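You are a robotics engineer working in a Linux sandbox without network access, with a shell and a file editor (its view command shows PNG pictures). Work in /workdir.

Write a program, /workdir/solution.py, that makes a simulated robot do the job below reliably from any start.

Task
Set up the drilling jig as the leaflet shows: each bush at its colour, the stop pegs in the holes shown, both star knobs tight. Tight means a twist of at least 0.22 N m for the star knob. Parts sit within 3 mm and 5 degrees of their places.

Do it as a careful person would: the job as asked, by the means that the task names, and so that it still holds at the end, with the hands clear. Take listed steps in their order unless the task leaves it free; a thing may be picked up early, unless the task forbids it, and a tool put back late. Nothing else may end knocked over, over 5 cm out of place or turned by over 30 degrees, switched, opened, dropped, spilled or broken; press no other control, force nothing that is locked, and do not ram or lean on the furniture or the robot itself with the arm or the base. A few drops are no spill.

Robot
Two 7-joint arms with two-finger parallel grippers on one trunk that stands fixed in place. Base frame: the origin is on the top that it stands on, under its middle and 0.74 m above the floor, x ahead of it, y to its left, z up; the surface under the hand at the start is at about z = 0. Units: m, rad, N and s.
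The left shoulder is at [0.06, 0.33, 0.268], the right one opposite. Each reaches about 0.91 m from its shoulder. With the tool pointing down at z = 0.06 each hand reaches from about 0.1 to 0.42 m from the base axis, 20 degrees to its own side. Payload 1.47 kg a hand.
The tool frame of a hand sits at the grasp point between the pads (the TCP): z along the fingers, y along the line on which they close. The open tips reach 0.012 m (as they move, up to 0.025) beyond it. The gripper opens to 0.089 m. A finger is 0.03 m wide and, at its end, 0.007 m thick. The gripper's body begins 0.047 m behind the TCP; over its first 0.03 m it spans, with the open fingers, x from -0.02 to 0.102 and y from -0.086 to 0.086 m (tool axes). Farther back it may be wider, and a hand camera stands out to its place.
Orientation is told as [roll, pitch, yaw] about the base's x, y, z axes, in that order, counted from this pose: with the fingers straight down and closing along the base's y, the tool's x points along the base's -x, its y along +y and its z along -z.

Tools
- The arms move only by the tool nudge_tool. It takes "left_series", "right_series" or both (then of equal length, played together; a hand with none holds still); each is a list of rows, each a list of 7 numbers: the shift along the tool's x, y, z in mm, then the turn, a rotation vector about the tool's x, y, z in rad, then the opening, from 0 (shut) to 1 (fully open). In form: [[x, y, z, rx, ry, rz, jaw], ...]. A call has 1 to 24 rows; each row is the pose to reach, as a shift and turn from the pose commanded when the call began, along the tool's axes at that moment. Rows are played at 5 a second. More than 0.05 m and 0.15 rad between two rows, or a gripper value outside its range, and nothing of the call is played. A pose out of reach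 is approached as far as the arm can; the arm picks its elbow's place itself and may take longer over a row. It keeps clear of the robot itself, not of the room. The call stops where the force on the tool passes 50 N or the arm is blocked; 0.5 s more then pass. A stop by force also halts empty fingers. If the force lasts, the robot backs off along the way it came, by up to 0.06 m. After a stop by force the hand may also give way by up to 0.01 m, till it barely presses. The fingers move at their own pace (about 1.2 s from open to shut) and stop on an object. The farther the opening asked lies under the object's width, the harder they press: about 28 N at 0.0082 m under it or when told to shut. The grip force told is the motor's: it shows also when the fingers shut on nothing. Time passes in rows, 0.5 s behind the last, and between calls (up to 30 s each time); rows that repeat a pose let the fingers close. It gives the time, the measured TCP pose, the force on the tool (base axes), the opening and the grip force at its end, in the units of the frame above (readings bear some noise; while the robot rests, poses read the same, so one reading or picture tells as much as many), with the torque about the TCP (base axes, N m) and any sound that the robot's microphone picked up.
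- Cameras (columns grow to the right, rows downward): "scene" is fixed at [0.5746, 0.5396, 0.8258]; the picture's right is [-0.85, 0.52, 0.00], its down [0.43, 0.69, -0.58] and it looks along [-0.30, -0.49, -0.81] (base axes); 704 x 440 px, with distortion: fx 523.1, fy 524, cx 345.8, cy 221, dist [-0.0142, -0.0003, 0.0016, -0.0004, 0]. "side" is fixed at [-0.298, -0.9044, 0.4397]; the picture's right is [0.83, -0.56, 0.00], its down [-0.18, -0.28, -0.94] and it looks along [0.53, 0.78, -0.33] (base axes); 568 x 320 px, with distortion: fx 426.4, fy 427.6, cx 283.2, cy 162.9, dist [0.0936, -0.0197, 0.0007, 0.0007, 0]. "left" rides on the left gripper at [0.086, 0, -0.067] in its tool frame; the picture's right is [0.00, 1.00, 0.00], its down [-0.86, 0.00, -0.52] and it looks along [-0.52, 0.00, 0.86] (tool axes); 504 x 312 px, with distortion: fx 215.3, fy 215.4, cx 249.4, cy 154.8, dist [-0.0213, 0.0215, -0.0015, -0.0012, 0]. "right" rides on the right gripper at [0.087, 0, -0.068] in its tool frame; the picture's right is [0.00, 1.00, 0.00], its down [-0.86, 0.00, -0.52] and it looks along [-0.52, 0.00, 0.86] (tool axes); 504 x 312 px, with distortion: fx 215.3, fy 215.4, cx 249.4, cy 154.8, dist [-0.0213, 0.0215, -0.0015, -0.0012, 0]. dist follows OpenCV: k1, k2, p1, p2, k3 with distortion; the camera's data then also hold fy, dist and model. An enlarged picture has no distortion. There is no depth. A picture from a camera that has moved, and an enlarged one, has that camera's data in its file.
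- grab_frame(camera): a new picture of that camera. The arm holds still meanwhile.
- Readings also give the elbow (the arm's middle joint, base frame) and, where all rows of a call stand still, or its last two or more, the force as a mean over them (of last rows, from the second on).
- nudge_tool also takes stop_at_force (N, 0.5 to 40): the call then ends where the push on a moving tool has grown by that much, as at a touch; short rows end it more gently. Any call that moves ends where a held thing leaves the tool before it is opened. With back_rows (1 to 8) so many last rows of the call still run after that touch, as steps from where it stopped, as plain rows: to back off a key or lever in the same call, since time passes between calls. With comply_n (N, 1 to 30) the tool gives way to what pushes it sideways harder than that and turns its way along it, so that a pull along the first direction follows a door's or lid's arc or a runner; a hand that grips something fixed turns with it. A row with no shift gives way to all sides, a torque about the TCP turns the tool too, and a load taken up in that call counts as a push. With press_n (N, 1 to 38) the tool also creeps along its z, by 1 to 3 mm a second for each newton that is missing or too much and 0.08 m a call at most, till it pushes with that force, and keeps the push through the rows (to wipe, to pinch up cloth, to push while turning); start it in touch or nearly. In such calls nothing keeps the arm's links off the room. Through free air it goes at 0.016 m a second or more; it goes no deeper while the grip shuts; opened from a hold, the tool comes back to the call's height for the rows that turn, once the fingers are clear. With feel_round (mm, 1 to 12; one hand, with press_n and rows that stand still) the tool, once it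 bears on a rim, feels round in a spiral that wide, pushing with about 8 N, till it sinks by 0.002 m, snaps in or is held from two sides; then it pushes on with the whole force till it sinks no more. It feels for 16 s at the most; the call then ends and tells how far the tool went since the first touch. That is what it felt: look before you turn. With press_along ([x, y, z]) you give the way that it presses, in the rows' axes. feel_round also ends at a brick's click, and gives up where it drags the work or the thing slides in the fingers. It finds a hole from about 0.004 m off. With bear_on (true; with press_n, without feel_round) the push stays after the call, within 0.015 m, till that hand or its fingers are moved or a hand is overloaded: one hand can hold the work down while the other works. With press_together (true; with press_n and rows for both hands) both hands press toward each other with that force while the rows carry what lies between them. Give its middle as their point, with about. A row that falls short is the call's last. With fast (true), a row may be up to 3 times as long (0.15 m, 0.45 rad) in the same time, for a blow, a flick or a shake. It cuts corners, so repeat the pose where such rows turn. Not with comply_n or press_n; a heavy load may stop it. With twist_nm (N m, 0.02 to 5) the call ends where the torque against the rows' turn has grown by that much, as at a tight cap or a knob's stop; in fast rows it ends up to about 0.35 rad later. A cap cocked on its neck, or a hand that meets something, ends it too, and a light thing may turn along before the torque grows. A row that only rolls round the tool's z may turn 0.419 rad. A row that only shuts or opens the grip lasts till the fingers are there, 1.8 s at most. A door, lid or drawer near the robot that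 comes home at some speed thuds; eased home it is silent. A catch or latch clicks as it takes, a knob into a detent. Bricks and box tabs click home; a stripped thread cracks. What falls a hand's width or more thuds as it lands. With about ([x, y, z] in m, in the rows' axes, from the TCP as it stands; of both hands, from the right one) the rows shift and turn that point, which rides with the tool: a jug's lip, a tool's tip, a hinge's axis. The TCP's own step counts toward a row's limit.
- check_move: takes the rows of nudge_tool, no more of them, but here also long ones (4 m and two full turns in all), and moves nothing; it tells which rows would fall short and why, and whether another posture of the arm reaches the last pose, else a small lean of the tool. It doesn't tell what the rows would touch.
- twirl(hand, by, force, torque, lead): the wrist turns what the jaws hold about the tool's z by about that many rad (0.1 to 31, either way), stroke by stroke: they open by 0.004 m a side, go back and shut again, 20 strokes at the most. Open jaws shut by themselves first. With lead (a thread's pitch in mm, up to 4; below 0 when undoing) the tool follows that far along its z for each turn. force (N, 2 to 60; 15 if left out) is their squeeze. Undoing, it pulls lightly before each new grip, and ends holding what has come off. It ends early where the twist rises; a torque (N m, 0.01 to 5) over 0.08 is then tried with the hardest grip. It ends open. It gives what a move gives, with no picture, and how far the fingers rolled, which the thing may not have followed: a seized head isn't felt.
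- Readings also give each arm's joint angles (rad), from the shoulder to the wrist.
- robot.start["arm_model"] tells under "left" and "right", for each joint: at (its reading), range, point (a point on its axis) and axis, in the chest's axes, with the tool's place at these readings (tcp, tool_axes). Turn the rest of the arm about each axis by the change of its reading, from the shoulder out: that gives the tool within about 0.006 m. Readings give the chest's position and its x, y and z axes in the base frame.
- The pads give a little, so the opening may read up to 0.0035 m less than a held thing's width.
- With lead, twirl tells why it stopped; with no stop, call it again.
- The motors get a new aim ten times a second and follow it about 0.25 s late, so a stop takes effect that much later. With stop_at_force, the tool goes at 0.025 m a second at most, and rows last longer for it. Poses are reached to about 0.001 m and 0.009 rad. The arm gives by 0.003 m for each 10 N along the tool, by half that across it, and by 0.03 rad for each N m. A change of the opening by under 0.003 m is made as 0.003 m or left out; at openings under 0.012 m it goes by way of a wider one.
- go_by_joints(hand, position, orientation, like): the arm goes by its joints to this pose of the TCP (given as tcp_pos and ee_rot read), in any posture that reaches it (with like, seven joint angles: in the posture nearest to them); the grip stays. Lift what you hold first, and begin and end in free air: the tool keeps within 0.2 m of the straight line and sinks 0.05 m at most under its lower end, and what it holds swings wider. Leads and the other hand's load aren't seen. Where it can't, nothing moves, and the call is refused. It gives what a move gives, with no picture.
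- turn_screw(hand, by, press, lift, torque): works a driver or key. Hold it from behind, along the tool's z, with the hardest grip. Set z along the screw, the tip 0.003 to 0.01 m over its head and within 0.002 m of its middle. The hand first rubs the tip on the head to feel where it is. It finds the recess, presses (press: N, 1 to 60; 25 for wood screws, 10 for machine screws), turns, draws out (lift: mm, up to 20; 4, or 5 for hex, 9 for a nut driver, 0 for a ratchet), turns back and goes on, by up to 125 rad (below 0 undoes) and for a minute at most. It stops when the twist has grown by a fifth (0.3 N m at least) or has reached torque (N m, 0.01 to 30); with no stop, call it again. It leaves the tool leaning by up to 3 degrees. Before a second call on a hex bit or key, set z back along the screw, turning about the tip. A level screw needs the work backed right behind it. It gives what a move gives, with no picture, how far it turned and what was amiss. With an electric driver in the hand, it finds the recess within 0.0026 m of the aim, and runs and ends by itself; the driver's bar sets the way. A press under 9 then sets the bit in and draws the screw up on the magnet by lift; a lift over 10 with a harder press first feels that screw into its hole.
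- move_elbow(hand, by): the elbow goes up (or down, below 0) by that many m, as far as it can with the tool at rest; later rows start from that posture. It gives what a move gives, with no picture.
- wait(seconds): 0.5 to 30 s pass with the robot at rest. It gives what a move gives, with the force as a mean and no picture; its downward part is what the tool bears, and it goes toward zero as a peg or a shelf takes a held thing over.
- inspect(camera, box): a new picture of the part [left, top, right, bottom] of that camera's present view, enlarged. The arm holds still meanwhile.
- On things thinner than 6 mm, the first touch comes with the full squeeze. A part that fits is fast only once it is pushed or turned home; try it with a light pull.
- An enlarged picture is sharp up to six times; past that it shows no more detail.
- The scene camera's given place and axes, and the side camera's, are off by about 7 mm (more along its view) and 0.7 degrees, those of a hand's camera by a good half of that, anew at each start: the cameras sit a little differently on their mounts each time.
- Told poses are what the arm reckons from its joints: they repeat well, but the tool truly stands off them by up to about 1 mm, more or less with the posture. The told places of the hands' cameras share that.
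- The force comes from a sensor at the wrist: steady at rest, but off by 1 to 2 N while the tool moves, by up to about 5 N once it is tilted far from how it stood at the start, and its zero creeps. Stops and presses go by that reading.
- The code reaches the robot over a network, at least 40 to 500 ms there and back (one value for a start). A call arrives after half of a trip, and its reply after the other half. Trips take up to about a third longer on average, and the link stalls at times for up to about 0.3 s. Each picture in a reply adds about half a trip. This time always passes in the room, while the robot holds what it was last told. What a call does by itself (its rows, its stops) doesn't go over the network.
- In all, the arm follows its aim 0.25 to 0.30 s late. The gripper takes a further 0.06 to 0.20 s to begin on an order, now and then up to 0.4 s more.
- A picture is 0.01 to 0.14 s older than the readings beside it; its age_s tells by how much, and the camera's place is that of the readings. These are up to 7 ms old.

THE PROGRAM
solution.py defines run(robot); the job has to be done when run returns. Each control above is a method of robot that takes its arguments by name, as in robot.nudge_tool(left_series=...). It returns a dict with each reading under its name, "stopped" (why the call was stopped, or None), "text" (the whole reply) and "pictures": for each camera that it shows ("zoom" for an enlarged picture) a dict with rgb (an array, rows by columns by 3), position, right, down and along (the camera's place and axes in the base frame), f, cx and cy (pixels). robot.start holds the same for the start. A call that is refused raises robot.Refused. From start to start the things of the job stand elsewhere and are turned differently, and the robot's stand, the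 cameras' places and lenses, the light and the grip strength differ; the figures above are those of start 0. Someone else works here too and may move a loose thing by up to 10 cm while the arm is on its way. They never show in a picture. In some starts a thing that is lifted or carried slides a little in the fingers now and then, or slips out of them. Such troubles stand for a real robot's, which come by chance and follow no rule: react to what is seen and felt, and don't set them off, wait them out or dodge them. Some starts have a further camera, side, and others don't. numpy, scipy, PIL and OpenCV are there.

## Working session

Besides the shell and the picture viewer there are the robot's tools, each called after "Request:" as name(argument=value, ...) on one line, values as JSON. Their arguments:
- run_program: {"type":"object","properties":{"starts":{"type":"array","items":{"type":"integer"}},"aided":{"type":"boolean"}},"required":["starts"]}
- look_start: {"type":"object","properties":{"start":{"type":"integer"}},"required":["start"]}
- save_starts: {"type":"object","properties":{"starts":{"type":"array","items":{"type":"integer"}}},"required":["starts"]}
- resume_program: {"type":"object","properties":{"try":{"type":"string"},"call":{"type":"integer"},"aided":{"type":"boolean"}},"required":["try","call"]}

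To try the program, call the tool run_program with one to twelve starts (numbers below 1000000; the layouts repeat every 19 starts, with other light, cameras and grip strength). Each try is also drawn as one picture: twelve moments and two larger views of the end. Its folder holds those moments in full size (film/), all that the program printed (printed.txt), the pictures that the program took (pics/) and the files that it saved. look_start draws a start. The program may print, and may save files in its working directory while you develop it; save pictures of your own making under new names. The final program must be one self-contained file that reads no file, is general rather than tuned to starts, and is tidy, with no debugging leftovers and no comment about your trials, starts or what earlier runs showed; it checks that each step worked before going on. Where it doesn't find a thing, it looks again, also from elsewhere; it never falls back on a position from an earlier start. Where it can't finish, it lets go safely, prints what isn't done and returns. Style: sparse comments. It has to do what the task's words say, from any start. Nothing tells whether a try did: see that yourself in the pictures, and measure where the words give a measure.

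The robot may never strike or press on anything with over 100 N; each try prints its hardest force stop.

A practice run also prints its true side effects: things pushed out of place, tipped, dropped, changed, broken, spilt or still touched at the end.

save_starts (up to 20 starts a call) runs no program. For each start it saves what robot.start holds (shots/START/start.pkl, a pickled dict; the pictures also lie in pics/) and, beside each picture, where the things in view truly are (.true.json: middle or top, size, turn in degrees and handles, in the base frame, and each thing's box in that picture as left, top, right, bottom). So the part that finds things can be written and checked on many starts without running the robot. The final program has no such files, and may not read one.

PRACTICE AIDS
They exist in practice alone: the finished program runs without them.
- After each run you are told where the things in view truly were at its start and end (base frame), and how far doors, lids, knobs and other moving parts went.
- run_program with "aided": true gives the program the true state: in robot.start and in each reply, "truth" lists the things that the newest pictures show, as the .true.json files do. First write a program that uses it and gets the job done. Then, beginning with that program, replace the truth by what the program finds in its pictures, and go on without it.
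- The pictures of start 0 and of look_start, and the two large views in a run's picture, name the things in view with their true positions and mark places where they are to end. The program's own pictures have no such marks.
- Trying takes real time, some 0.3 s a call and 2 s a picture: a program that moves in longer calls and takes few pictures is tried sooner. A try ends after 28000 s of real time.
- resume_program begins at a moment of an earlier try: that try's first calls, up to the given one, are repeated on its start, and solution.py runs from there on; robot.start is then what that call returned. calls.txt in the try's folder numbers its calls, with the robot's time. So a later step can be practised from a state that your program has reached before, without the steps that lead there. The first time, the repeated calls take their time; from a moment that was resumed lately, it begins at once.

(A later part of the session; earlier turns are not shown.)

```bash
cd /workdir && cat src/30_fit.py src/32_find.py
```

```text
# ---------------------------------------------------------------- fitting shapes to edges

def sample(image, pixels):
    p = np.asarray(pixels, np.float32)
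    flat = p.reshape(-1, 2)
    pad = -len(flat) % 1024 + 1024
    grid = np.vstack([flat, np.zeros((pad, 2), np.float32)]).reshape(-1, 1024, 2)
    out = cv2.remap(image, grid, None, cv2.INTER_LINEAR, borderMode=cv2.BORDER_REPLICATE)
    return out.reshape(-1, *image.shape[2:])[:len(flat)].reshape(p.shape[:-1] + image.shape[2:])


def smooth_of(view):
    if not hasattr(view, 'smooth'):
        view.smooth = cv2.GaussianBlur(view.rgb.astype(np.float32), (0, 0), 0.8)
    return view.smooth


def visible_edges(view, shape, T, screens=()):
    """Points in the part's frame, their pixels, the normals (toward a polygon's inside) and the dark sides."""
    eye = view.T[:3, 3]
    rows = shape.seen_from(apply(inv(T), eye))
    points = apply(T, rows[:, :3])
    pixels = view.project(points)
    keep = view.inside(pixels, 3) & ((points - eye) @ view.T[:3, 2] > 0.02)
    for s in (*screens, *view.screens):
        keep &= ~s.hides(eye, points, 0.6 * MM)
    tangent = unit(view.project(points + rows[:, 3:6] @ T[:3, :3].T * 1e-4) - pixels)
    normal = np.column_stack([tangent[:, 1], -tangent[:, 0]])
    return rows[keep, :3], pixels[keep], normal[keep], rows[keep, 6]


def edge_profiles(view, pixels, normal, dark, reach):
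    """Edge strength along each normal, at half-pixel offsets."""
    offsets = np.arange(-int(2 * reach) - 1, int(2 * reach) + 2) * 0.5
    line = pixels[:, None] + np.r_[offsets[0] - 1, offsets[0] - 0.5, offsets, offsets[-1] + 0.5,
                                   offsets[-1] + 1][:, None] * normal[:, None]
    side = np.column_stack([-normal[:, 1], normal[:, 0]])[:, None]
    colour = sum(sample(smooth_of(view), line + k * side) for k in (-1.2, 0, 1.2)) / 3
    step = colour[:, 4:] - colour[:, :-4]
    strength = np.linalg.norm(step, axis=-1) / np.sqrt(colour.mean(-1).mean(-1, keepdims=True) + 20)
    strength[step.sum(-1) * dark[:, None] > 0] *= 0.2
    return offsets, strength


def match_edges(view, pixels, normal, dark, reach):
    """Offset of the best edge along each normal, and a weight for it."""
    offsets, s = edge_profiles(view, pixels, normal, dark, reach)
    peaks = (s[:, 1:-1] >= s[:, :-2]) & (s[:, 1:-1] > s[:, 2:])
    merit = np.sqrt(s[:, 1:-1]) * peaks * np.exp(-0.7 * (offsets[1:-1] / reach) ** 2)
    i, n = merit.argmax(1) + 1, np.arange(len(s))
    a, b, c = s[n, i - 1], s[n, i], s[n, i + 1]
    offset = offsets[i] + 0.5 * np.clip(0.5 * (a - c) / np.minimum(a - 2 * b + c, -1e-6), -1, 1)
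    return offset, np.clip((b - 0.35) / 1.0, 0, 1) * (merit.max(1) > 0)


def moved_by(T, d, about=np.zeros(3)):
    R = turn(d[3:]) @ T[:3, :3]
    return pose(apply(T, about) + d[:3] - R @ about, R)


def scale_at(view, point):
    """Pixels per metre."""
    return view.f[0] / max((point - view.T[:3, 3]) @ view.T[:3, 2], 0.03)


def fit(views, shape, T, slack, reach, screens=(), axes=np.eye(3)):
    """Refines a pose. slack: its prior spread in mm and degrees along the given axes; reach: search width in m.

    Returns the pose and the share of the visible edges that were found where it puts them."""
    slack = np.array(slack, float) * ([MM] * 3 + [np.pi / 180] * 3)
    basis = np.kron(np.eye(2), axes)[:, slack > 0] * slack[slack > 0]
    x = np.zeros(basis.shape[1])
    for shrink in (1, 0.7, 0.45, 0.25, 0.12, 0, 0):
        found = []
        for view in views:
            now = moved_by(T, basis @ x, shape.middle)
            points, pixels, normal, dark = visible_edges(view, shape, now, screens)
            if len(points):
                width = np.clip(reach * shrink * scale_at(view, now[:3, 3]), 2.0, 60)
                offset, weight = match_edges(view, pixels, normal, dark, width)
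                found.append((view, points, pixels + offset[:, None] * normal, normal, weight, np.full(len(points), width)))
        if not found:
            return T, 0.0
        weight, width = (np.concatenate([f[k] for f in found]) for k in (4, 5))

        def misses(x):
            now = moved_by(T, basis @ x, shape.middle)
            return np.concatenate([((v.project(apply(now, p)) - u) * n).sum(1) for v, p, u, n, _, _ in found])

        r = misses(x)
        J = np.column_stack([(misses(x + e * 1e-3) - r) / 1e-3 for e in np.eye(len(x))])
        step = np.zeros(len(x))
        for soft in (0.6, 0.4, 0.3, 0.25, 0.25):
            w = weight / (1 + ((r + J @ step) / (soft * width)) ** 2) ** 2 / (0.4 * width + 0.7) ** 2
            step = -np.linalg.solve(J.T @ (J * w[:, None]) + np.eye(len(x)), J.T @ (w * r) + x)
        x = x + step
    hits = weight * np.exp(-0.5 * ((r + J @ step) / 1.0) ** 2)
    return moved_by(T, basis @ x, shape.middle), float(hits.sum() / max(len(hits), 20))
# ---------------------------------------------------------------- finding shapes by paint and edges

# Relative to the bench top: log(R/G), log(B/G), the darkest and the brightest log level; then spread and most glare.
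PAINTS = {'bench': (0, 0, -1.5, 0.2, 0.035, 0.2), 'beech': (0.01, -0.14, 0.2, 0.9, 0.04, 0.35),
          'pine': (-0.09, -0.11, 0.25, 1.0, 0.04, 0.3), 'birch': (-0.12, 0.06, 0.35, 1.2, 0.035, 0.5),
          'grey': (-0.25, 0.19, -0.4, 1.4, 0.06, 0), 'black': (-0.24, 0.19, -1.4, 0.25, 0.075, 0),
          'brass': (0.08, -0.8, -1.2, 1.0, 0.14, 0.45), 'yellow': (-0.07, -0.75, -0.4, 1.1, 0.08, 0.55),
          'red': (0.55, 0.06, -0.8, 0.8, 0.08, 0.55), 'green': (-0.62, -0.17, -0.8, 0.8, 0.08, 0.55),
          'blue': (-0.6, 0.52, -0.8, 0.8, 0.07, 0.45)}
GLARE = np.array([-0.26, 0.21])
LOOK_ALIKE = [('pine', 'birch'), ('brass', 'yellow'), ('grey', 'black')]


def tones_of(view):
    logs = np.log(smooth_of(view) + 8)
    return np.dstack([logs[..., 0] - logs[..., 1], logs[..., 2] - logs[..., 1], logs.mean(-1)])


def bench_hue(view):
    """The bench's hue in this camera, from a picture that shows much of it."""
    pixels = np.stack(np.meshgrid(np.arange(2, view.width, 4), np.arange(2, view.height, 4)), -1).reshape(-1, 2)
    x, y, _ = view.on_level(pixels, 0).T
    tones = tones_of(view)[pixels[:, 1], pixels[:, 0]][(x > 0) & (x < 0.62) & (np.abs(y) < 0.55)]
    mode = np.array([0.28, -0.22, 4.45])
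    for width in (2, 1.5, 1, 1, 0.7, 0.7):
        weights = np.exp(-0.5 * (((tones - mode) / (width * np.array([0.06, 0.06, 0.25]))) ** 2).sum(1)) + 1e-12
        mode = weights @ tones / weights.sum()
    return mode[:2]


def paint_map(view, paint):
    """How likely each pixel is to show this paint."""
    def likeness(name):
        *hue, low, high, spread, glare = PAINTS[name]
        off, way, level = tones[..., :2] - np.float32(hue), np.float32(GLARE - hue), tones[..., 2]
        off -= np.clip(off @ way / (way @ way + 1e-6), -0.5 * glare, glare)[..., None] * way
        return np.exp(-0.5 * (((off / spread) ** 2).sum(-1) + ((level - np.clip(level, low, high)) / 0.15) ** 2))

    if paint not in view.maps:
        tones = tones_of(view) - np.r_[view.hue, 0].astype(np.float32)
        levels = tones[..., 2][np.linalg.norm(tones[..., :2], axis=-1) < 0.035]
        tones[..., 2] -= np.median(levels) if len(levels) > 4000 else 4.3
        like = {name: likeness(name) for name in PAINTS}
        for name in PAINTS:
            kin = next((group for group in LOOK_ALIKE if name in group), (name,))
            others = np.max([like[other] for other in PAINTS if other not in kin], axis=0)
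            view.maps[name] = (like[name] / (like[name] + others + 0.04)).astype(np.float16)
    return view.maps[paint]


def edge_map(view, blur):
    """The colour gradient's tensor (xx, xy, yy) at a blur in pixels."""
    blur = round(max(blur, 0.9), 1)
    if blur not in view.maps:
        image = cv2.GaussianBlur(view.rgb.astype(np.float32), (0, 0), blur)
        gx, gy = (cv2.Sobel(image, -1, *d) * blur / 8 / np.sqrt(image.mean(-1, keepdims=True) + 20) for d in ((1, 0), (0, 1)))
        view.maps[blur] = np.dstack([(gx * gx).sum(-1), (gx * gy).sum(-1), (gy * gy).sum(-1)]).astype(np.float32)
    return view.maps[blur]


def uncovered(view, solids):
    """A mask of the pixels that show none of these solids."""
    mask = np.zeros((view.height, view.width), np.uint8)
    mask[2:-2, 2:-2] = 1
    for s in solids:
        corners = s.surface(0.02)
        corners = corners[(corners - view.T[:3, 3]) @ view.T[:3, 2] > 0.01]
        if len(corners):
            cv2.fillConvexPoly(mask, cv2.convexHull(np.clip(view.project(corners), -9000, 9000).astype(np.int32)), 0)
    return mask


def look_up(view, image, points):
    """An image's values at these points, and whether they are in the picture and not behind a finger."""
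    if not hasattr(view, 'free'):
        view.free = uncovered(view, view.screens)
    pixels = np.clip(view.project(points) + 0.5, 0, [view.width - 1, view.height - 1]).astype(int)
    return image[pixels[..., 1], pixels[..., 0]], view.free[pixels[..., 1], pixels[..., 0]]


def painted(view, shape, T, shifts=np.zeros((1, 3))):
    """The share of a shape's faces that show its paint, for each shift of its pose."""
    points, weights = shape.faces_seen(T, view.T[:3, 3])
    values, seen = look_up(view, paint_map(view, shape.paint), points + shifts[:, None])
    return (values * seen) @ weights / np.maximum(seen @ weights, 0.7 * weights.sum() + 1e-9)


def outlined(view, shape, T, shifts, step):
    """How well a shape's edges lie on the picture's, to within a step, for each shift of its pose."""
    rows = shape.seen_from(apply(inv(T), view.T[:3, 3]))
    rows = rows[::len(rows) // 90 + 1]
    points = apply(T, rows[:, :3])
    tx, ty = unit(view.project(points + rows[:, 3:6] @ T[:3, :3].T * 1e-4) - view.project(points)).T
    tensor, seen = look_up(view, edge_map(view, 0.55 * step * scale_at(view, apply(T, shape.middle))), points + shifts[:, None])
    xx, xy, yy = np.moveaxis(tensor, -1, 0)
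    along = np.maximum(xx * tx * tx + 2 * xy * tx * ty + yy * ty * ty, 0)
    across = np.maximum(np.sqrt(np.maximum(xx + yy - along, 0)) - np.sqrt(along), 0)
    return (across / (across + 0.5) * seen).sum(1) / np.maximum(seen.sum(1), 0.7 * len(rows))


def guesses(view, kind, spots, step, stances=RESTS):
    """(merit, pose) of the best places for a part among the spots under its middle, best first."""
    shape, centre, found = SHAPES[kind], spots.mean(0), []
    for rests in stances.get(kind, ()):
        own = []
        for rest in rests:
            T = shifted(rest, centre)
            paint = painted(view, shape, T, spots - centre)
            keep = np.argsort(-paint)[:60 if shape.radius < 0.05 else 1500]
            keep = keep[paint[keep] > max(0.15, 0.6 * paint.max())]
            if len(keep):
                merit = outlined(view, shape, T, spots[keep] - centre, step) * np.sqrt(paint[keep])
                own.append((merit.max(), shifted(rest, spots[keep[merit.argmax()]])))
        own.sort(key=lambda g: -g[0])
        found += own[:1] + [g for g in own if between(g[1], own[0][1])[1] > 0.3][:1]
    return sorted(found, key=lambda g: -g[0])


def grid(centre, half_x, half_y, step):
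    x, y = np.meshgrid(np.arange(-half_x, half_x + 1e-9, step), np.arange(-half_y, half_y + 1e-9, step), indexing='ij')
    return np.stack([centre[0] + x, centre[1] + y, 0 * x], -1)


def step_for(kind):
    return float(np.clip(SHAPES[kind].radius / 14, 0.003, 0.008))


def scan(view, kind, spots, known):
    """Guesses for each patch of the part's paint in a wide picture. spots: a grid on what the part may rest on."""
    shape, step = SHAPES[kind], step_for(kind)
    tops = spots + Z * apply(RESTS[kind][0][0], shape.hull[np.abs(shape.solids[0].distance(shape.hull)) < 1e-4])[:, 2].max()
    paint, seen = look_up(view, paint_map(view, shape.paint) * cv2.erode(uncovered(view, known), None), tops)
    paint = ndimage.gaussian_filter(paint.astype(float) * seen * ((tops - view.T[:3, 3]) @ view.T[:3, 2] > 0.05), 1.3)
    likely, found = paint > 0.25, []
    while likely.any() and len(found) < 14:
        best = spots[np.unravel_index(np.argmax(paint * likely), paint.shape)]
        near = np.linalg.norm((spots - best)[..., :2], axis=-1) < 1.3 * shape.radius
        found.append(guesses(view, kind, spots[near & ndimage.binary_dilation(likely)], step)[:1])
        likely &= ~near
    return [g for one in found for g in one]


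def level_axes(T):
    """Upright axes whose y lies along the part's y, or across a part that has tipped."""
    y = unit(np.cross(Z, T[:3, 2]) if abs(T[2, 2]) < 0.9 else T[:3, 1] * [1, 1, 0])
    return np.column_stack([np.cross(y, Z), y, Z])


def pins_toward(view, T):
    """How much more plainly the fence's steel pins show at this pose than on the opposite face of its body."""
    def plainness(at):
        points = apply(at, PIN_POINTS)
        steel, seen = look_up(view, paint_map(view, 'grey'), points)
        seen = seen[1] * ~SHAPES['fence'].solids[0].moved(at).hides(view.T[:3, 3], points[1], 0.5 * MM)
        return (steel[1] - (steel[0] + steel[2]) / 2) @ seen / seen.sum() if seen.sum() > 6 else 0.12

    return plainness(T) - plainness(T @ FENCE_FLIP)


def judge(views, kind, T, reach, height=0.0, screens=(), leaning=False):
    """A resting part's fitted pose, and a score for its edges and its paint. height: how unsure that is, in mm."""
    shape, tipped = SHAPES[kind], abs(T[2, 2]) < 0.9
    swing = 4 * (kind == 'fence'), 3 * (tipped and kind not in ('fence', 'riser')), 0 if kind in ROUND and not tipped else 5
    slack = (reach / MM, reach / MM, height, *((9, 9, 9) if leaning else swing))
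    T, edges = fit(views, shape, T, slack, reach, screens, level_axes(T))
    if kind == 'fence':
        pins = pins_toward(views[-1], T)
        T, edges = T if pins > 0 else T @ FENCE_FLIP, edges * (0.94 + 0.45 * abs(pins))
    return T, edges * np.sqrt(min(1.0, 1.5 * max(painted(view, shape, T)[0] for view in views)))
```

```bash
cd /workdir && cat src/40_eyes.py
```

```text
# ---------------------------------------------------------------- looking round

COUNTS = {'holder': 1, 'bar': 1, 'washer': 2, 'fence': 1, 'riser': 2, 'knob': 2, **dict.fromkeys(BORES, 1), 'peg': 2}
RIVALS = ('yellow', 'peg', 'knob', 'washer')
SEEN, SURE = 0.42, 0.66


def cube(point, half):
    return point + half * np.array(list(itertools.product((-1, 1), repeat=3)))


def calibrate(views, T):
    """The camera's error on its mount and the plate's pose, from pictures of the plate taken from all round."""
    shape, mount = SHAPES['plate'], np.eye(4)

    def changed(x):
        return mount @ pose(x[:3] * MM, turn(x[3:6] * MM)), moved_by(T, np.r_[x[6:8], 0, 0, 0, x[8]] * MM)

    def misses(x):
        tried, plate = changed(x)
        out = [x * 0.02]
        for view, points, pixels, normal, weight in found:
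            view.mount = tried
            out.append(((view.project(apply(plate, points)) - pixels) * normal).sum(1) * weight)
        return np.concatenate(out)

    for reach in (0.008, 0.003, 0.001, 0.001):
        found = []
        for view in views:
            view.mount = mount
            points, pixels, normal, dark = visible_edges(view, shape, fit([view], shape, T, (5, 5, 5, 0.3, 0.3, 1), reach)[0])
            if len(points):
                offset, weight = match_edges(view, pixels, normal, dark, 2.0)
                found.append((view, points, pixels + offset[:, None] * normal, normal, weight))
        best = least_squares(misses, np.zeros(9), loss='soft_l1', f_scale=0.5)
        mount, T = changed(best.x)
    return mount, T, np.median(np.abs(best.fun))


def marks_of(view, T):
    """The bar's pose with its colour marks toward its -x, their order from its +y, and how plainly they show."""
    readings = []
    for way in (T, T @ flat_pose(0, 0, 0, np.pi)):
        points = apply(way, np.array([[(x, y + dy, 14) for x in (-16, -14) for dy in (-7, 0, 7)] for _, y in BUSH_HOLES]) * MM)
        shares = {c: np.prod(look_up(view, paint_map(view, c), points), axis=0).mean(1) for c in BORES}
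        readings += [(np.mean([shares[c][i] for i, c in enumerate(order)]), order, way) for order in itertools.permutations(BORES)]
    best, second = sorted(readings, key=lambda r: -r[0])[:2]
    return best[2], best[1], best[0] - second[0]


class Eyes:
    """Finds the things on the bench and keeps the room's list of them."""

    def __init__(self, room):
        self.room, self.wide, self.after_fall = room, [], False

    def overview(self, arm, point, distances=(0.36, 0.44, 0.3), **options):
        if not any(self.room.go_to_see(arm, point, d, **options) for d in distances):
            return None
        view = arm.look()
        if arm.hue is None:
            arm.hue = view.hue = bench_hue(view)
        return view

    def find_plate(self):
        room = self.room
        for y, arm in itertools.product((0.0, 0.15, -0.15), room.arms[::-1]):
            view = self.overview(arm, np.array([0.28, y, 0]), (0.48, 0.54))
            found = scan(view, 'plate', grid((0.3, 0.05), 0.2, 0.4, step_for('plate')), []) if view else []
            for _, T in sorted(found, key=lambda g: -g[0])[:2]:
                T, score = judge([view], 'plate', T, 0.012, 5)
                if score > 0.55:
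                    room.plate = Thing('plate', flat_pose(*T[:2, 3], 0, yaw_of(T)), score)
                    room.things.append(room.plate)
                    return
        raise Trouble('the base plate was not found')

    def learn_camera(self, arm):
        room, plate, views = self.room, self.room.plate, []
        self.overview(arm, plate.middle - 0.08 * X)
        for distance in (1.0, 1.3):
            for yaw, pitch, d, y in ((0, 0.2, 0.19, 0.08), (0, 0.2, 0.19, -0.08), (1.57, 0, 0.22, 0), (1.57, 0.54, 0.34, 0),
                                     (3.14, 0.3, 0.19, 0.08), (3.14, 0.3, 0.19, -0.08), (-1.57, 0, 0.22, 0), (-1.57, 0.5, 0.3, 0)):
                if room.go_to_see(arm, apply(plate.T, [0, y, PLATE_TOP * MM]), d * distance,
                                  lambda back, R: abs(wrap(yaw_of(R) - np.pi - yaw)), pitches=(pitch,)):
                    views.append(arm.look(apply(plate.T, plate.shape.hull * 1.05)))
            if len(views) >= 5:
                arm.align(views)
                arm.mount, arm.plate, miss = calibrate(views, plate.T)
                log('calibrated', arm.side, len(views), arm.mount[:3, 3] * 1e3, np.degrees(turn_of(arm.mount[:3, :3])), arm.plate[:3, 3] * 1e3, np.degrees(yaw_of(arm.plate)), miss)
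                if miss < 0.6:
                    plate.T = arm.plate
                    return
        raise Trouble(f'the {arm.side} camera could not be lined up with the plate')

    def find_leaflet(self):
        room = self.room
        for (y, x), arm in itertools.product(((0, -0.5), (0.08, -0.3), (-0.08, -0.65)), room.by_nearness(room.plate.middle)):
            view = self.overview(arm, apply(room.plate.T, [0.22, y, 0.14]), (0.4, 0.46), pitches=(0.0, -0.2),
                                 cost=lambda back, R: np.linalg.norm(back - [x, 0, 0.85]), screened=False)
            spots = grid(apply(room.plate.T, [0.23, 0, 0]), 0.1, 0.18, 0.008).reshape(-1, 3)
            for _, T in guesses(view, 'leaflet', spots, 0.008) if view else []:
                T, score = judge([view], 'leaflet', T, 0.012)
                log('leaflet', apply(T, [0.0965, 0, 0]), np.degrees(yaw_of(T)) - 90, score)
                if score > 0.5:
                    room.leaflet = T
                    return
        raise Trouble('the leaflet was not found')

    def read_leaflet(self):
        """The holes that the leaflet's view from above shows pegs in."""
        room, expected = self.room, self.room.leaflet @ PLAN
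        for (x, distance), arm in itertools.product(((-0.6, 0.3), (-0.4, 0.36), (-0.75, 0.42)), room.by_nearness(expected[:3, 3])):
            if room.go_to_see(arm, expected[:3, 3], distance, lambda back, R: np.linalg.norm(back - [x, 0, 0.8]), pitches=(0.0, -0.2)):
                view = arm.look(apply(expected, SHAPES['plan'].hull * 1.4))
                T, score = fit([view], SHAPES['plan'], expected, (6, 6, 3, 1, 1, 2), 0.009, axes=expected[:3, :3])
                discs = np.array([ring(4, 0, hole, n=8)[:, :3] for hole in PEG_HOLES]) * PLAN_SCALE
                tones, seen = look_up(view, tones_of(view), apply(T, discs))
                blueness = tones[..., 1].mean(1)
                order = np.argsort(blueness)
                log('plan', score, (inv(expected) @ T)[:3, 3] * 1e3, blueness)
                if score > 0.6 and seen.all() and blueness[order[2]] - blueness[order[1]] > 0.15:
                    return [PEG_HOLES[i] for i in sorted(order[:2])]
        raise Trouble('the leaflet could not be read')

    def slabs(self):
        """What a part may lie on."""
        room = self.room
        bare = [s for s in room.fixtures() if not s.round] * self.after_fall
        return bare + [t.solids()[0] for t in room.things if t.kind in ('plate', 'holder') or (t.kind == 'bar' and t.fitted)]

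    def ground(self, spots):
        """The spots, raised to about where a part would rest on a slab or in its holes."""
        spots = np.array(spots)
        for slab in self.slabs():
            over = slab.distance(spots * [1, 1, 0] + Z * slab.T[2, 3]) < 0
            spots[over, 2] = np.maximum(spots[over, 2], slab.T[2, 3] + slab.half[2] - 0.007)
        return spots

    def sinking(self, kind, T):
        """How far a part lies above the surface, or the seat in a hole, that it is nearest to."""
        middle, levels = apply(T, SHAPES[kind].middle), [0.0]
        if kind in STAND_HEIGHTS and (kind not in self.room.stands or clearance(middle[None], self.room.stands[kind]) < 0.015):
            levels.append(STAND_HEIGHTS[kind] * MM)
        for slab in self.slabs():
            if slab.distance(np.r_[middle[:2], slab.T[2, 3]]) < 0.01:
                top = slab.T[2, 3] + slab.half[2]
                levels += [top, top - SHANKS.get(kind, 0) * MM * (T[2, 2] > 0.95)]
        return min(apply(T, SHAPES[kind].hull)[:, 2].min() - np.array(levels), key=abs)

    def screens(self, without):
        return self.room.low(without) + self.room.tall() + self.room.bases

    def refine(self, views, kind, guess, reach, without=(), leaning=False):
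        """A part's fitted pose and score; one that rests on something is preferred."""
        shape, screens = SHAPES[kind], self.screens(without)
        T, score = judge(views, kind, guess, reach, 8, screens, leaning)
        shown, whole = (len(visible_edges(views[-1], shape, T, s)[0]) for s in (screens, ()))
        rested, least = [], 0.85 * score * (self.sinking(kind, T) > -1.5 * MM)
        for start, width in [(T, 1.5 * MM)] * (not leaning) + [(guess, 3 * MM)] * bool(kind == 'fence' and abs(guess[2, 2]) < 0.5):
            above, ray = self.sinking(kind, start), apply(start, shape.middle) - views[-1].T[:3, 3]
            if above < 4 * MM:
                rested.append(judge(views, kind, shifted(start, -ray * above / ray[2]), width, 0, screens))
        T, score = max((f for f in rested if f[1] >= least), key=lambda f: f[1], default=(T, 0.9 * score))
        return T, score * min(1.0, 2 * shown / max(whole, 1))

    def is_free(self, kind, T, without=()):
        room, middle = self.room, apply(T, SHAPES[kind].middle)
        solids = self.screens(without) + room.fixtures() * (kind not in STAND_HEIGHTS)
        twin = any(np.linalg.norm(t.middle - middle) < 0.008 for t in room.all_of(kind) if t not in without)
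        return clearance(middle[None], solids) > (-1 if kind == 'washer' else 4) * MM and not twin

    def identify(self, view, sought, point, radius, without=()):
        """The sought part, or one like it, that a close picture shows near the point; or None."""
        found = []
        for stances, kind in [(RESTS, kind) for kind in (RIVALS if sought in RIVALS else (sought,))] + [(LEANS, sought)]:
            if stances is LEANS and (not self.after_fall or any(t.score > (SURE if t.kind == sought else 0.5) for t in found)):
                break
            step = max(step_for(kind) * 0.55, radius / 16)
            spots = self.ground(grid(point, radius, radius, step)).reshape(-1, 3)
            tried = guesses(view, kind, spots, step, stances)
            for merit, T in [g for g in tried if g[0] > 0.7 * tried[0][0]][:6]:
                T, score = self.refine([view], kind, T, 2 * step, without, stances is LEANS)
                log('      tried', kind, round(merit, 2), round(score, 2), apply(T, SHAPES[kind].middle) * 1e3, round(np.degrees(tilt_of(T))))
                score *= 1.0 if T[2, 2] > 0.9 and stances is RESTS else 0.88
                if score > SEEN and self.is_free(kind, T, without):
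                    found.append(Thing(kind, T, score))
        best = max(found, key=lambda t: t.score, default=None)
        if best and best.kind == 'bar':
            best.T, best.marks, plain = marks_of(view, best.T)
            log('marks', best.marks, plain)
            return best if plain > 0.12 else None
        return best

    def come_close(self, point, radius, aside):
        """The arm whose camera now looks at the point from near by, or None."""
        for arm, distance in itertools.product(self.room.by_nearness(point), np.array([0.19, 0.3, 0.42]) + radius):
            outward = turn(Z * aside) @ unit((point - arm.base) * [1, 1, 0])
            if self.room.go_to_see(arm, point, distance, lambda back, R: abs(back[2] - 0.9) - 0.3 * back @ outward,
                                   pitches=(-0.25, 0.0, 0.2, 0.4)):
                return arm
        return None

    def examine(self, kind, point, aside=0.0):
        """Takes a close look at a place where a part of this kind may be."""
        radius = SHAPES[kind].radius
        arm = self.come_close(point, radius, aside)
        return arm and self.identify(arm.look(cube(point, 0.85 * radius + 0.018)), kind, point, 0.02 + 0.1 * radius)

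    def look_again(self, arm, thing):
        """Brings a part's pose up to date from where the hand hovers. Returns how far it has shifted and turned."""
        was, radius = thing.T, thing.shape.radius
        view = arm.look(cube(thing.middle, 0.85 * radius + 0.012))
        T, score = self.refine([view], thing.kind, was, 3 * MM, [thing])
        level, as_good = judge([view], thing.kind, was, 3 * MM, 0, self.screens([thing]))
        if as_good > max(score - 0.08, SEEN):
            T, score = level, max(score, as_good)
        if score < min(0.85 * thing.score, SURE):
            other = self.identify(view, thing.kind, thing.middle, 0.025, [thing])
            if other and other.kind == thing.kind and other.score > score + 0.05:
                T, score = other.T, other.score
        log('again', thing.kind, round(score, 2), (T - was)[:3, 3] * 1e3, round(np.degrees(between(was, T)[1]), 1))
        if score < SEEN:
            raise Trouble(f'the {thing.name} is no longer where it was')
        thing.T = T
        return between(was, T)

    def survey(self, turn_by=0.0):
        """Wide pictures of the whole bench."""
        self.wide = []
        for arm, side in zip(self.room.arms, (1, -1)):
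            for x, y in ((-0.19, 0.14), (0.1, 0.14), (0.12, 0.45), (-0.19, 0.45)):
                point = apply(self.room.plate.T, [x, side * y, 0])
                self.glance(arm, np.maximum(point, [0.15, -9, 0]), turn_by)

    def glance(self, arm, point, turn_by=0.0):
        outward = turn(Z * turn_by) @ unit((point - arm.base) * [1, 1, 0])
        view = self.overview(arm, point, cost=lambda back, R: 1 - back[2] + 0.15 * R[:, 0] @ -outward)
        self.wide += [view] * bool(view)
        return view

    def candidates(self, kind):
        room, found = self.room, []
        (near, far), (right, left) = BENCH
        spots = apply(room.plate.T, grid(((near + far) / 2, 0), (far - near) / 2, left, step_for(kind)))
        spots = self.ground(spots)
        known = room.low(room.all_of('plate') + room.all_of('holder')) + room.bases + POLE + room.card()
        known += room.fixtures() * (kind not in STAND_HEIGHTS)
        for view in self.wide:
            found += [(merit, apply(T, SHAPES[kind].middle)) for merit, T in scan(view, kind, spots, known) if self.is_free(kind, T)]
        best = []
        for merit, point in sorted(found, key=lambda f: -f[0]):
            if merit > 0.2 and all(np.linalg.norm(point - other) > 0.012 + 0.3 * SHAPES[kind].radius for _, other in best):
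                best.append((merit, point))
        log('candidates', kind, [(round(m, 2), (p * 1e3).round().tolist()) for m, p in best[:5]])
        return [point for _, point in best[:6]] + self.hideouts() * (kind == 'washer' and self.after_fall)

    def hideouts(self):
        """Places where a wide picture does not tell a washer from what it lies on."""
        bars = [apply(bar.T, [0, y, 0.014]) for bar in self.room.all_of('bar') if bar.fitted for y in np.linspace(-0.1, 0.1, 6)]
        return [apply(base.T, [x, 0, 0.008]) for base in self.room.stands.get('washer', [])[:1] for x in (-0.022, 0.022)] + bars

    def missing(self):
        return [kind for kind, count in COUNTS.items() if len(self.room.all_of(kind)) < count]

    def note(self, thing):
        room = self.room
        room.things.append(thing)
        log('FOUND', thing.kind, round(thing.score, 2), thing.middle * 1e3, 'tilt', round(np.degrees(tilt_of(thing.T))), 'yaw', round(np.degrees(yaw_of(thing.T))))
        if thing.kind == 'bar' and abs(thing.T[2, 3] - STAND_HEIGHTS['bar'] * MM) < 0.003 and 'bar' not in room.stands:
            room.stands['bar'] = [s.moved(thing.T) for s in BAR_REST]
        pair = [t.T[:3, 3] for t in room.all_of('washer') if abs(t.T[2, 3] - 0.022) < 0.003]
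        if thing.kind == 'washer' and len(pair) == 2:
            at = flat_pose(*np.mean(pair, axis=0)[:2], 0, np.arctan2(*(pair[1] - pair[0])[1::-1]))
            room.stands['washer'] = [s.moved(at) for s in WASHER_STAND]

    def confirmed(self, thing, aside, enough):
        """A doubtful find, or a part on its side, counts once a look from elsewhere agrees with it."""
        def is_plain(found):
            return found.score > SURE and abs(found.T[2, 2]) > 0.97

        if thing is None or is_plain(thing):
            return thing
        for turn_by in (1.7, -1.7)[:1 + (thing.score > SURE)]:
            again = self.examine(thing.kind, thing.middle, aside + turn_by)
            if again and is_plain(again):
                return again
            if again and again.kind == thing.kind and np.linalg.norm(again.middle - thing.middle) < 0.006 \
                    and thing.score + again.score > 2 * enough:
                return max(thing, again, key=lambda t: t.score)
        return None

    def pursue(self, aside=0.0, enough=0.53):
        """Follows up the wide pictures for each kind that is short."""
        for kind in self.missing():
            for point in self.candidates(kind) if kind in self.missing() else []:
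                if kind in self.missing() and clearance(point[None], self.room.low()) > (-0.5 if kind == 'washer' else -2) * MM:
                    thing = self.confirmed(self.examine(kind, point, aside), aside, enough)
                    if thing and thing.kind in self.missing():
                        self.note(thing)

    def take_stock(self, near=None):
        """Looks for the parts that are short, first round a place where one was lost."""
        self.after_fall = near is not None
        for turn_by in (0.0, 2.0) if near is not None else ():
            if self.missing():
                self.wide = []
                any(self.glance(arm, near * [1, 1, 0], turn_by) for arm in self.room.by_nearness(near))
                self.pursue(turn_by)
        for turn_by, enough in ((0.0, 0.53), (1.4, 0.5), (-1.4, 0.45)):
            if self.missing():
                self.survey(turn_by)
                self.pursue(turn_by, enough)
```

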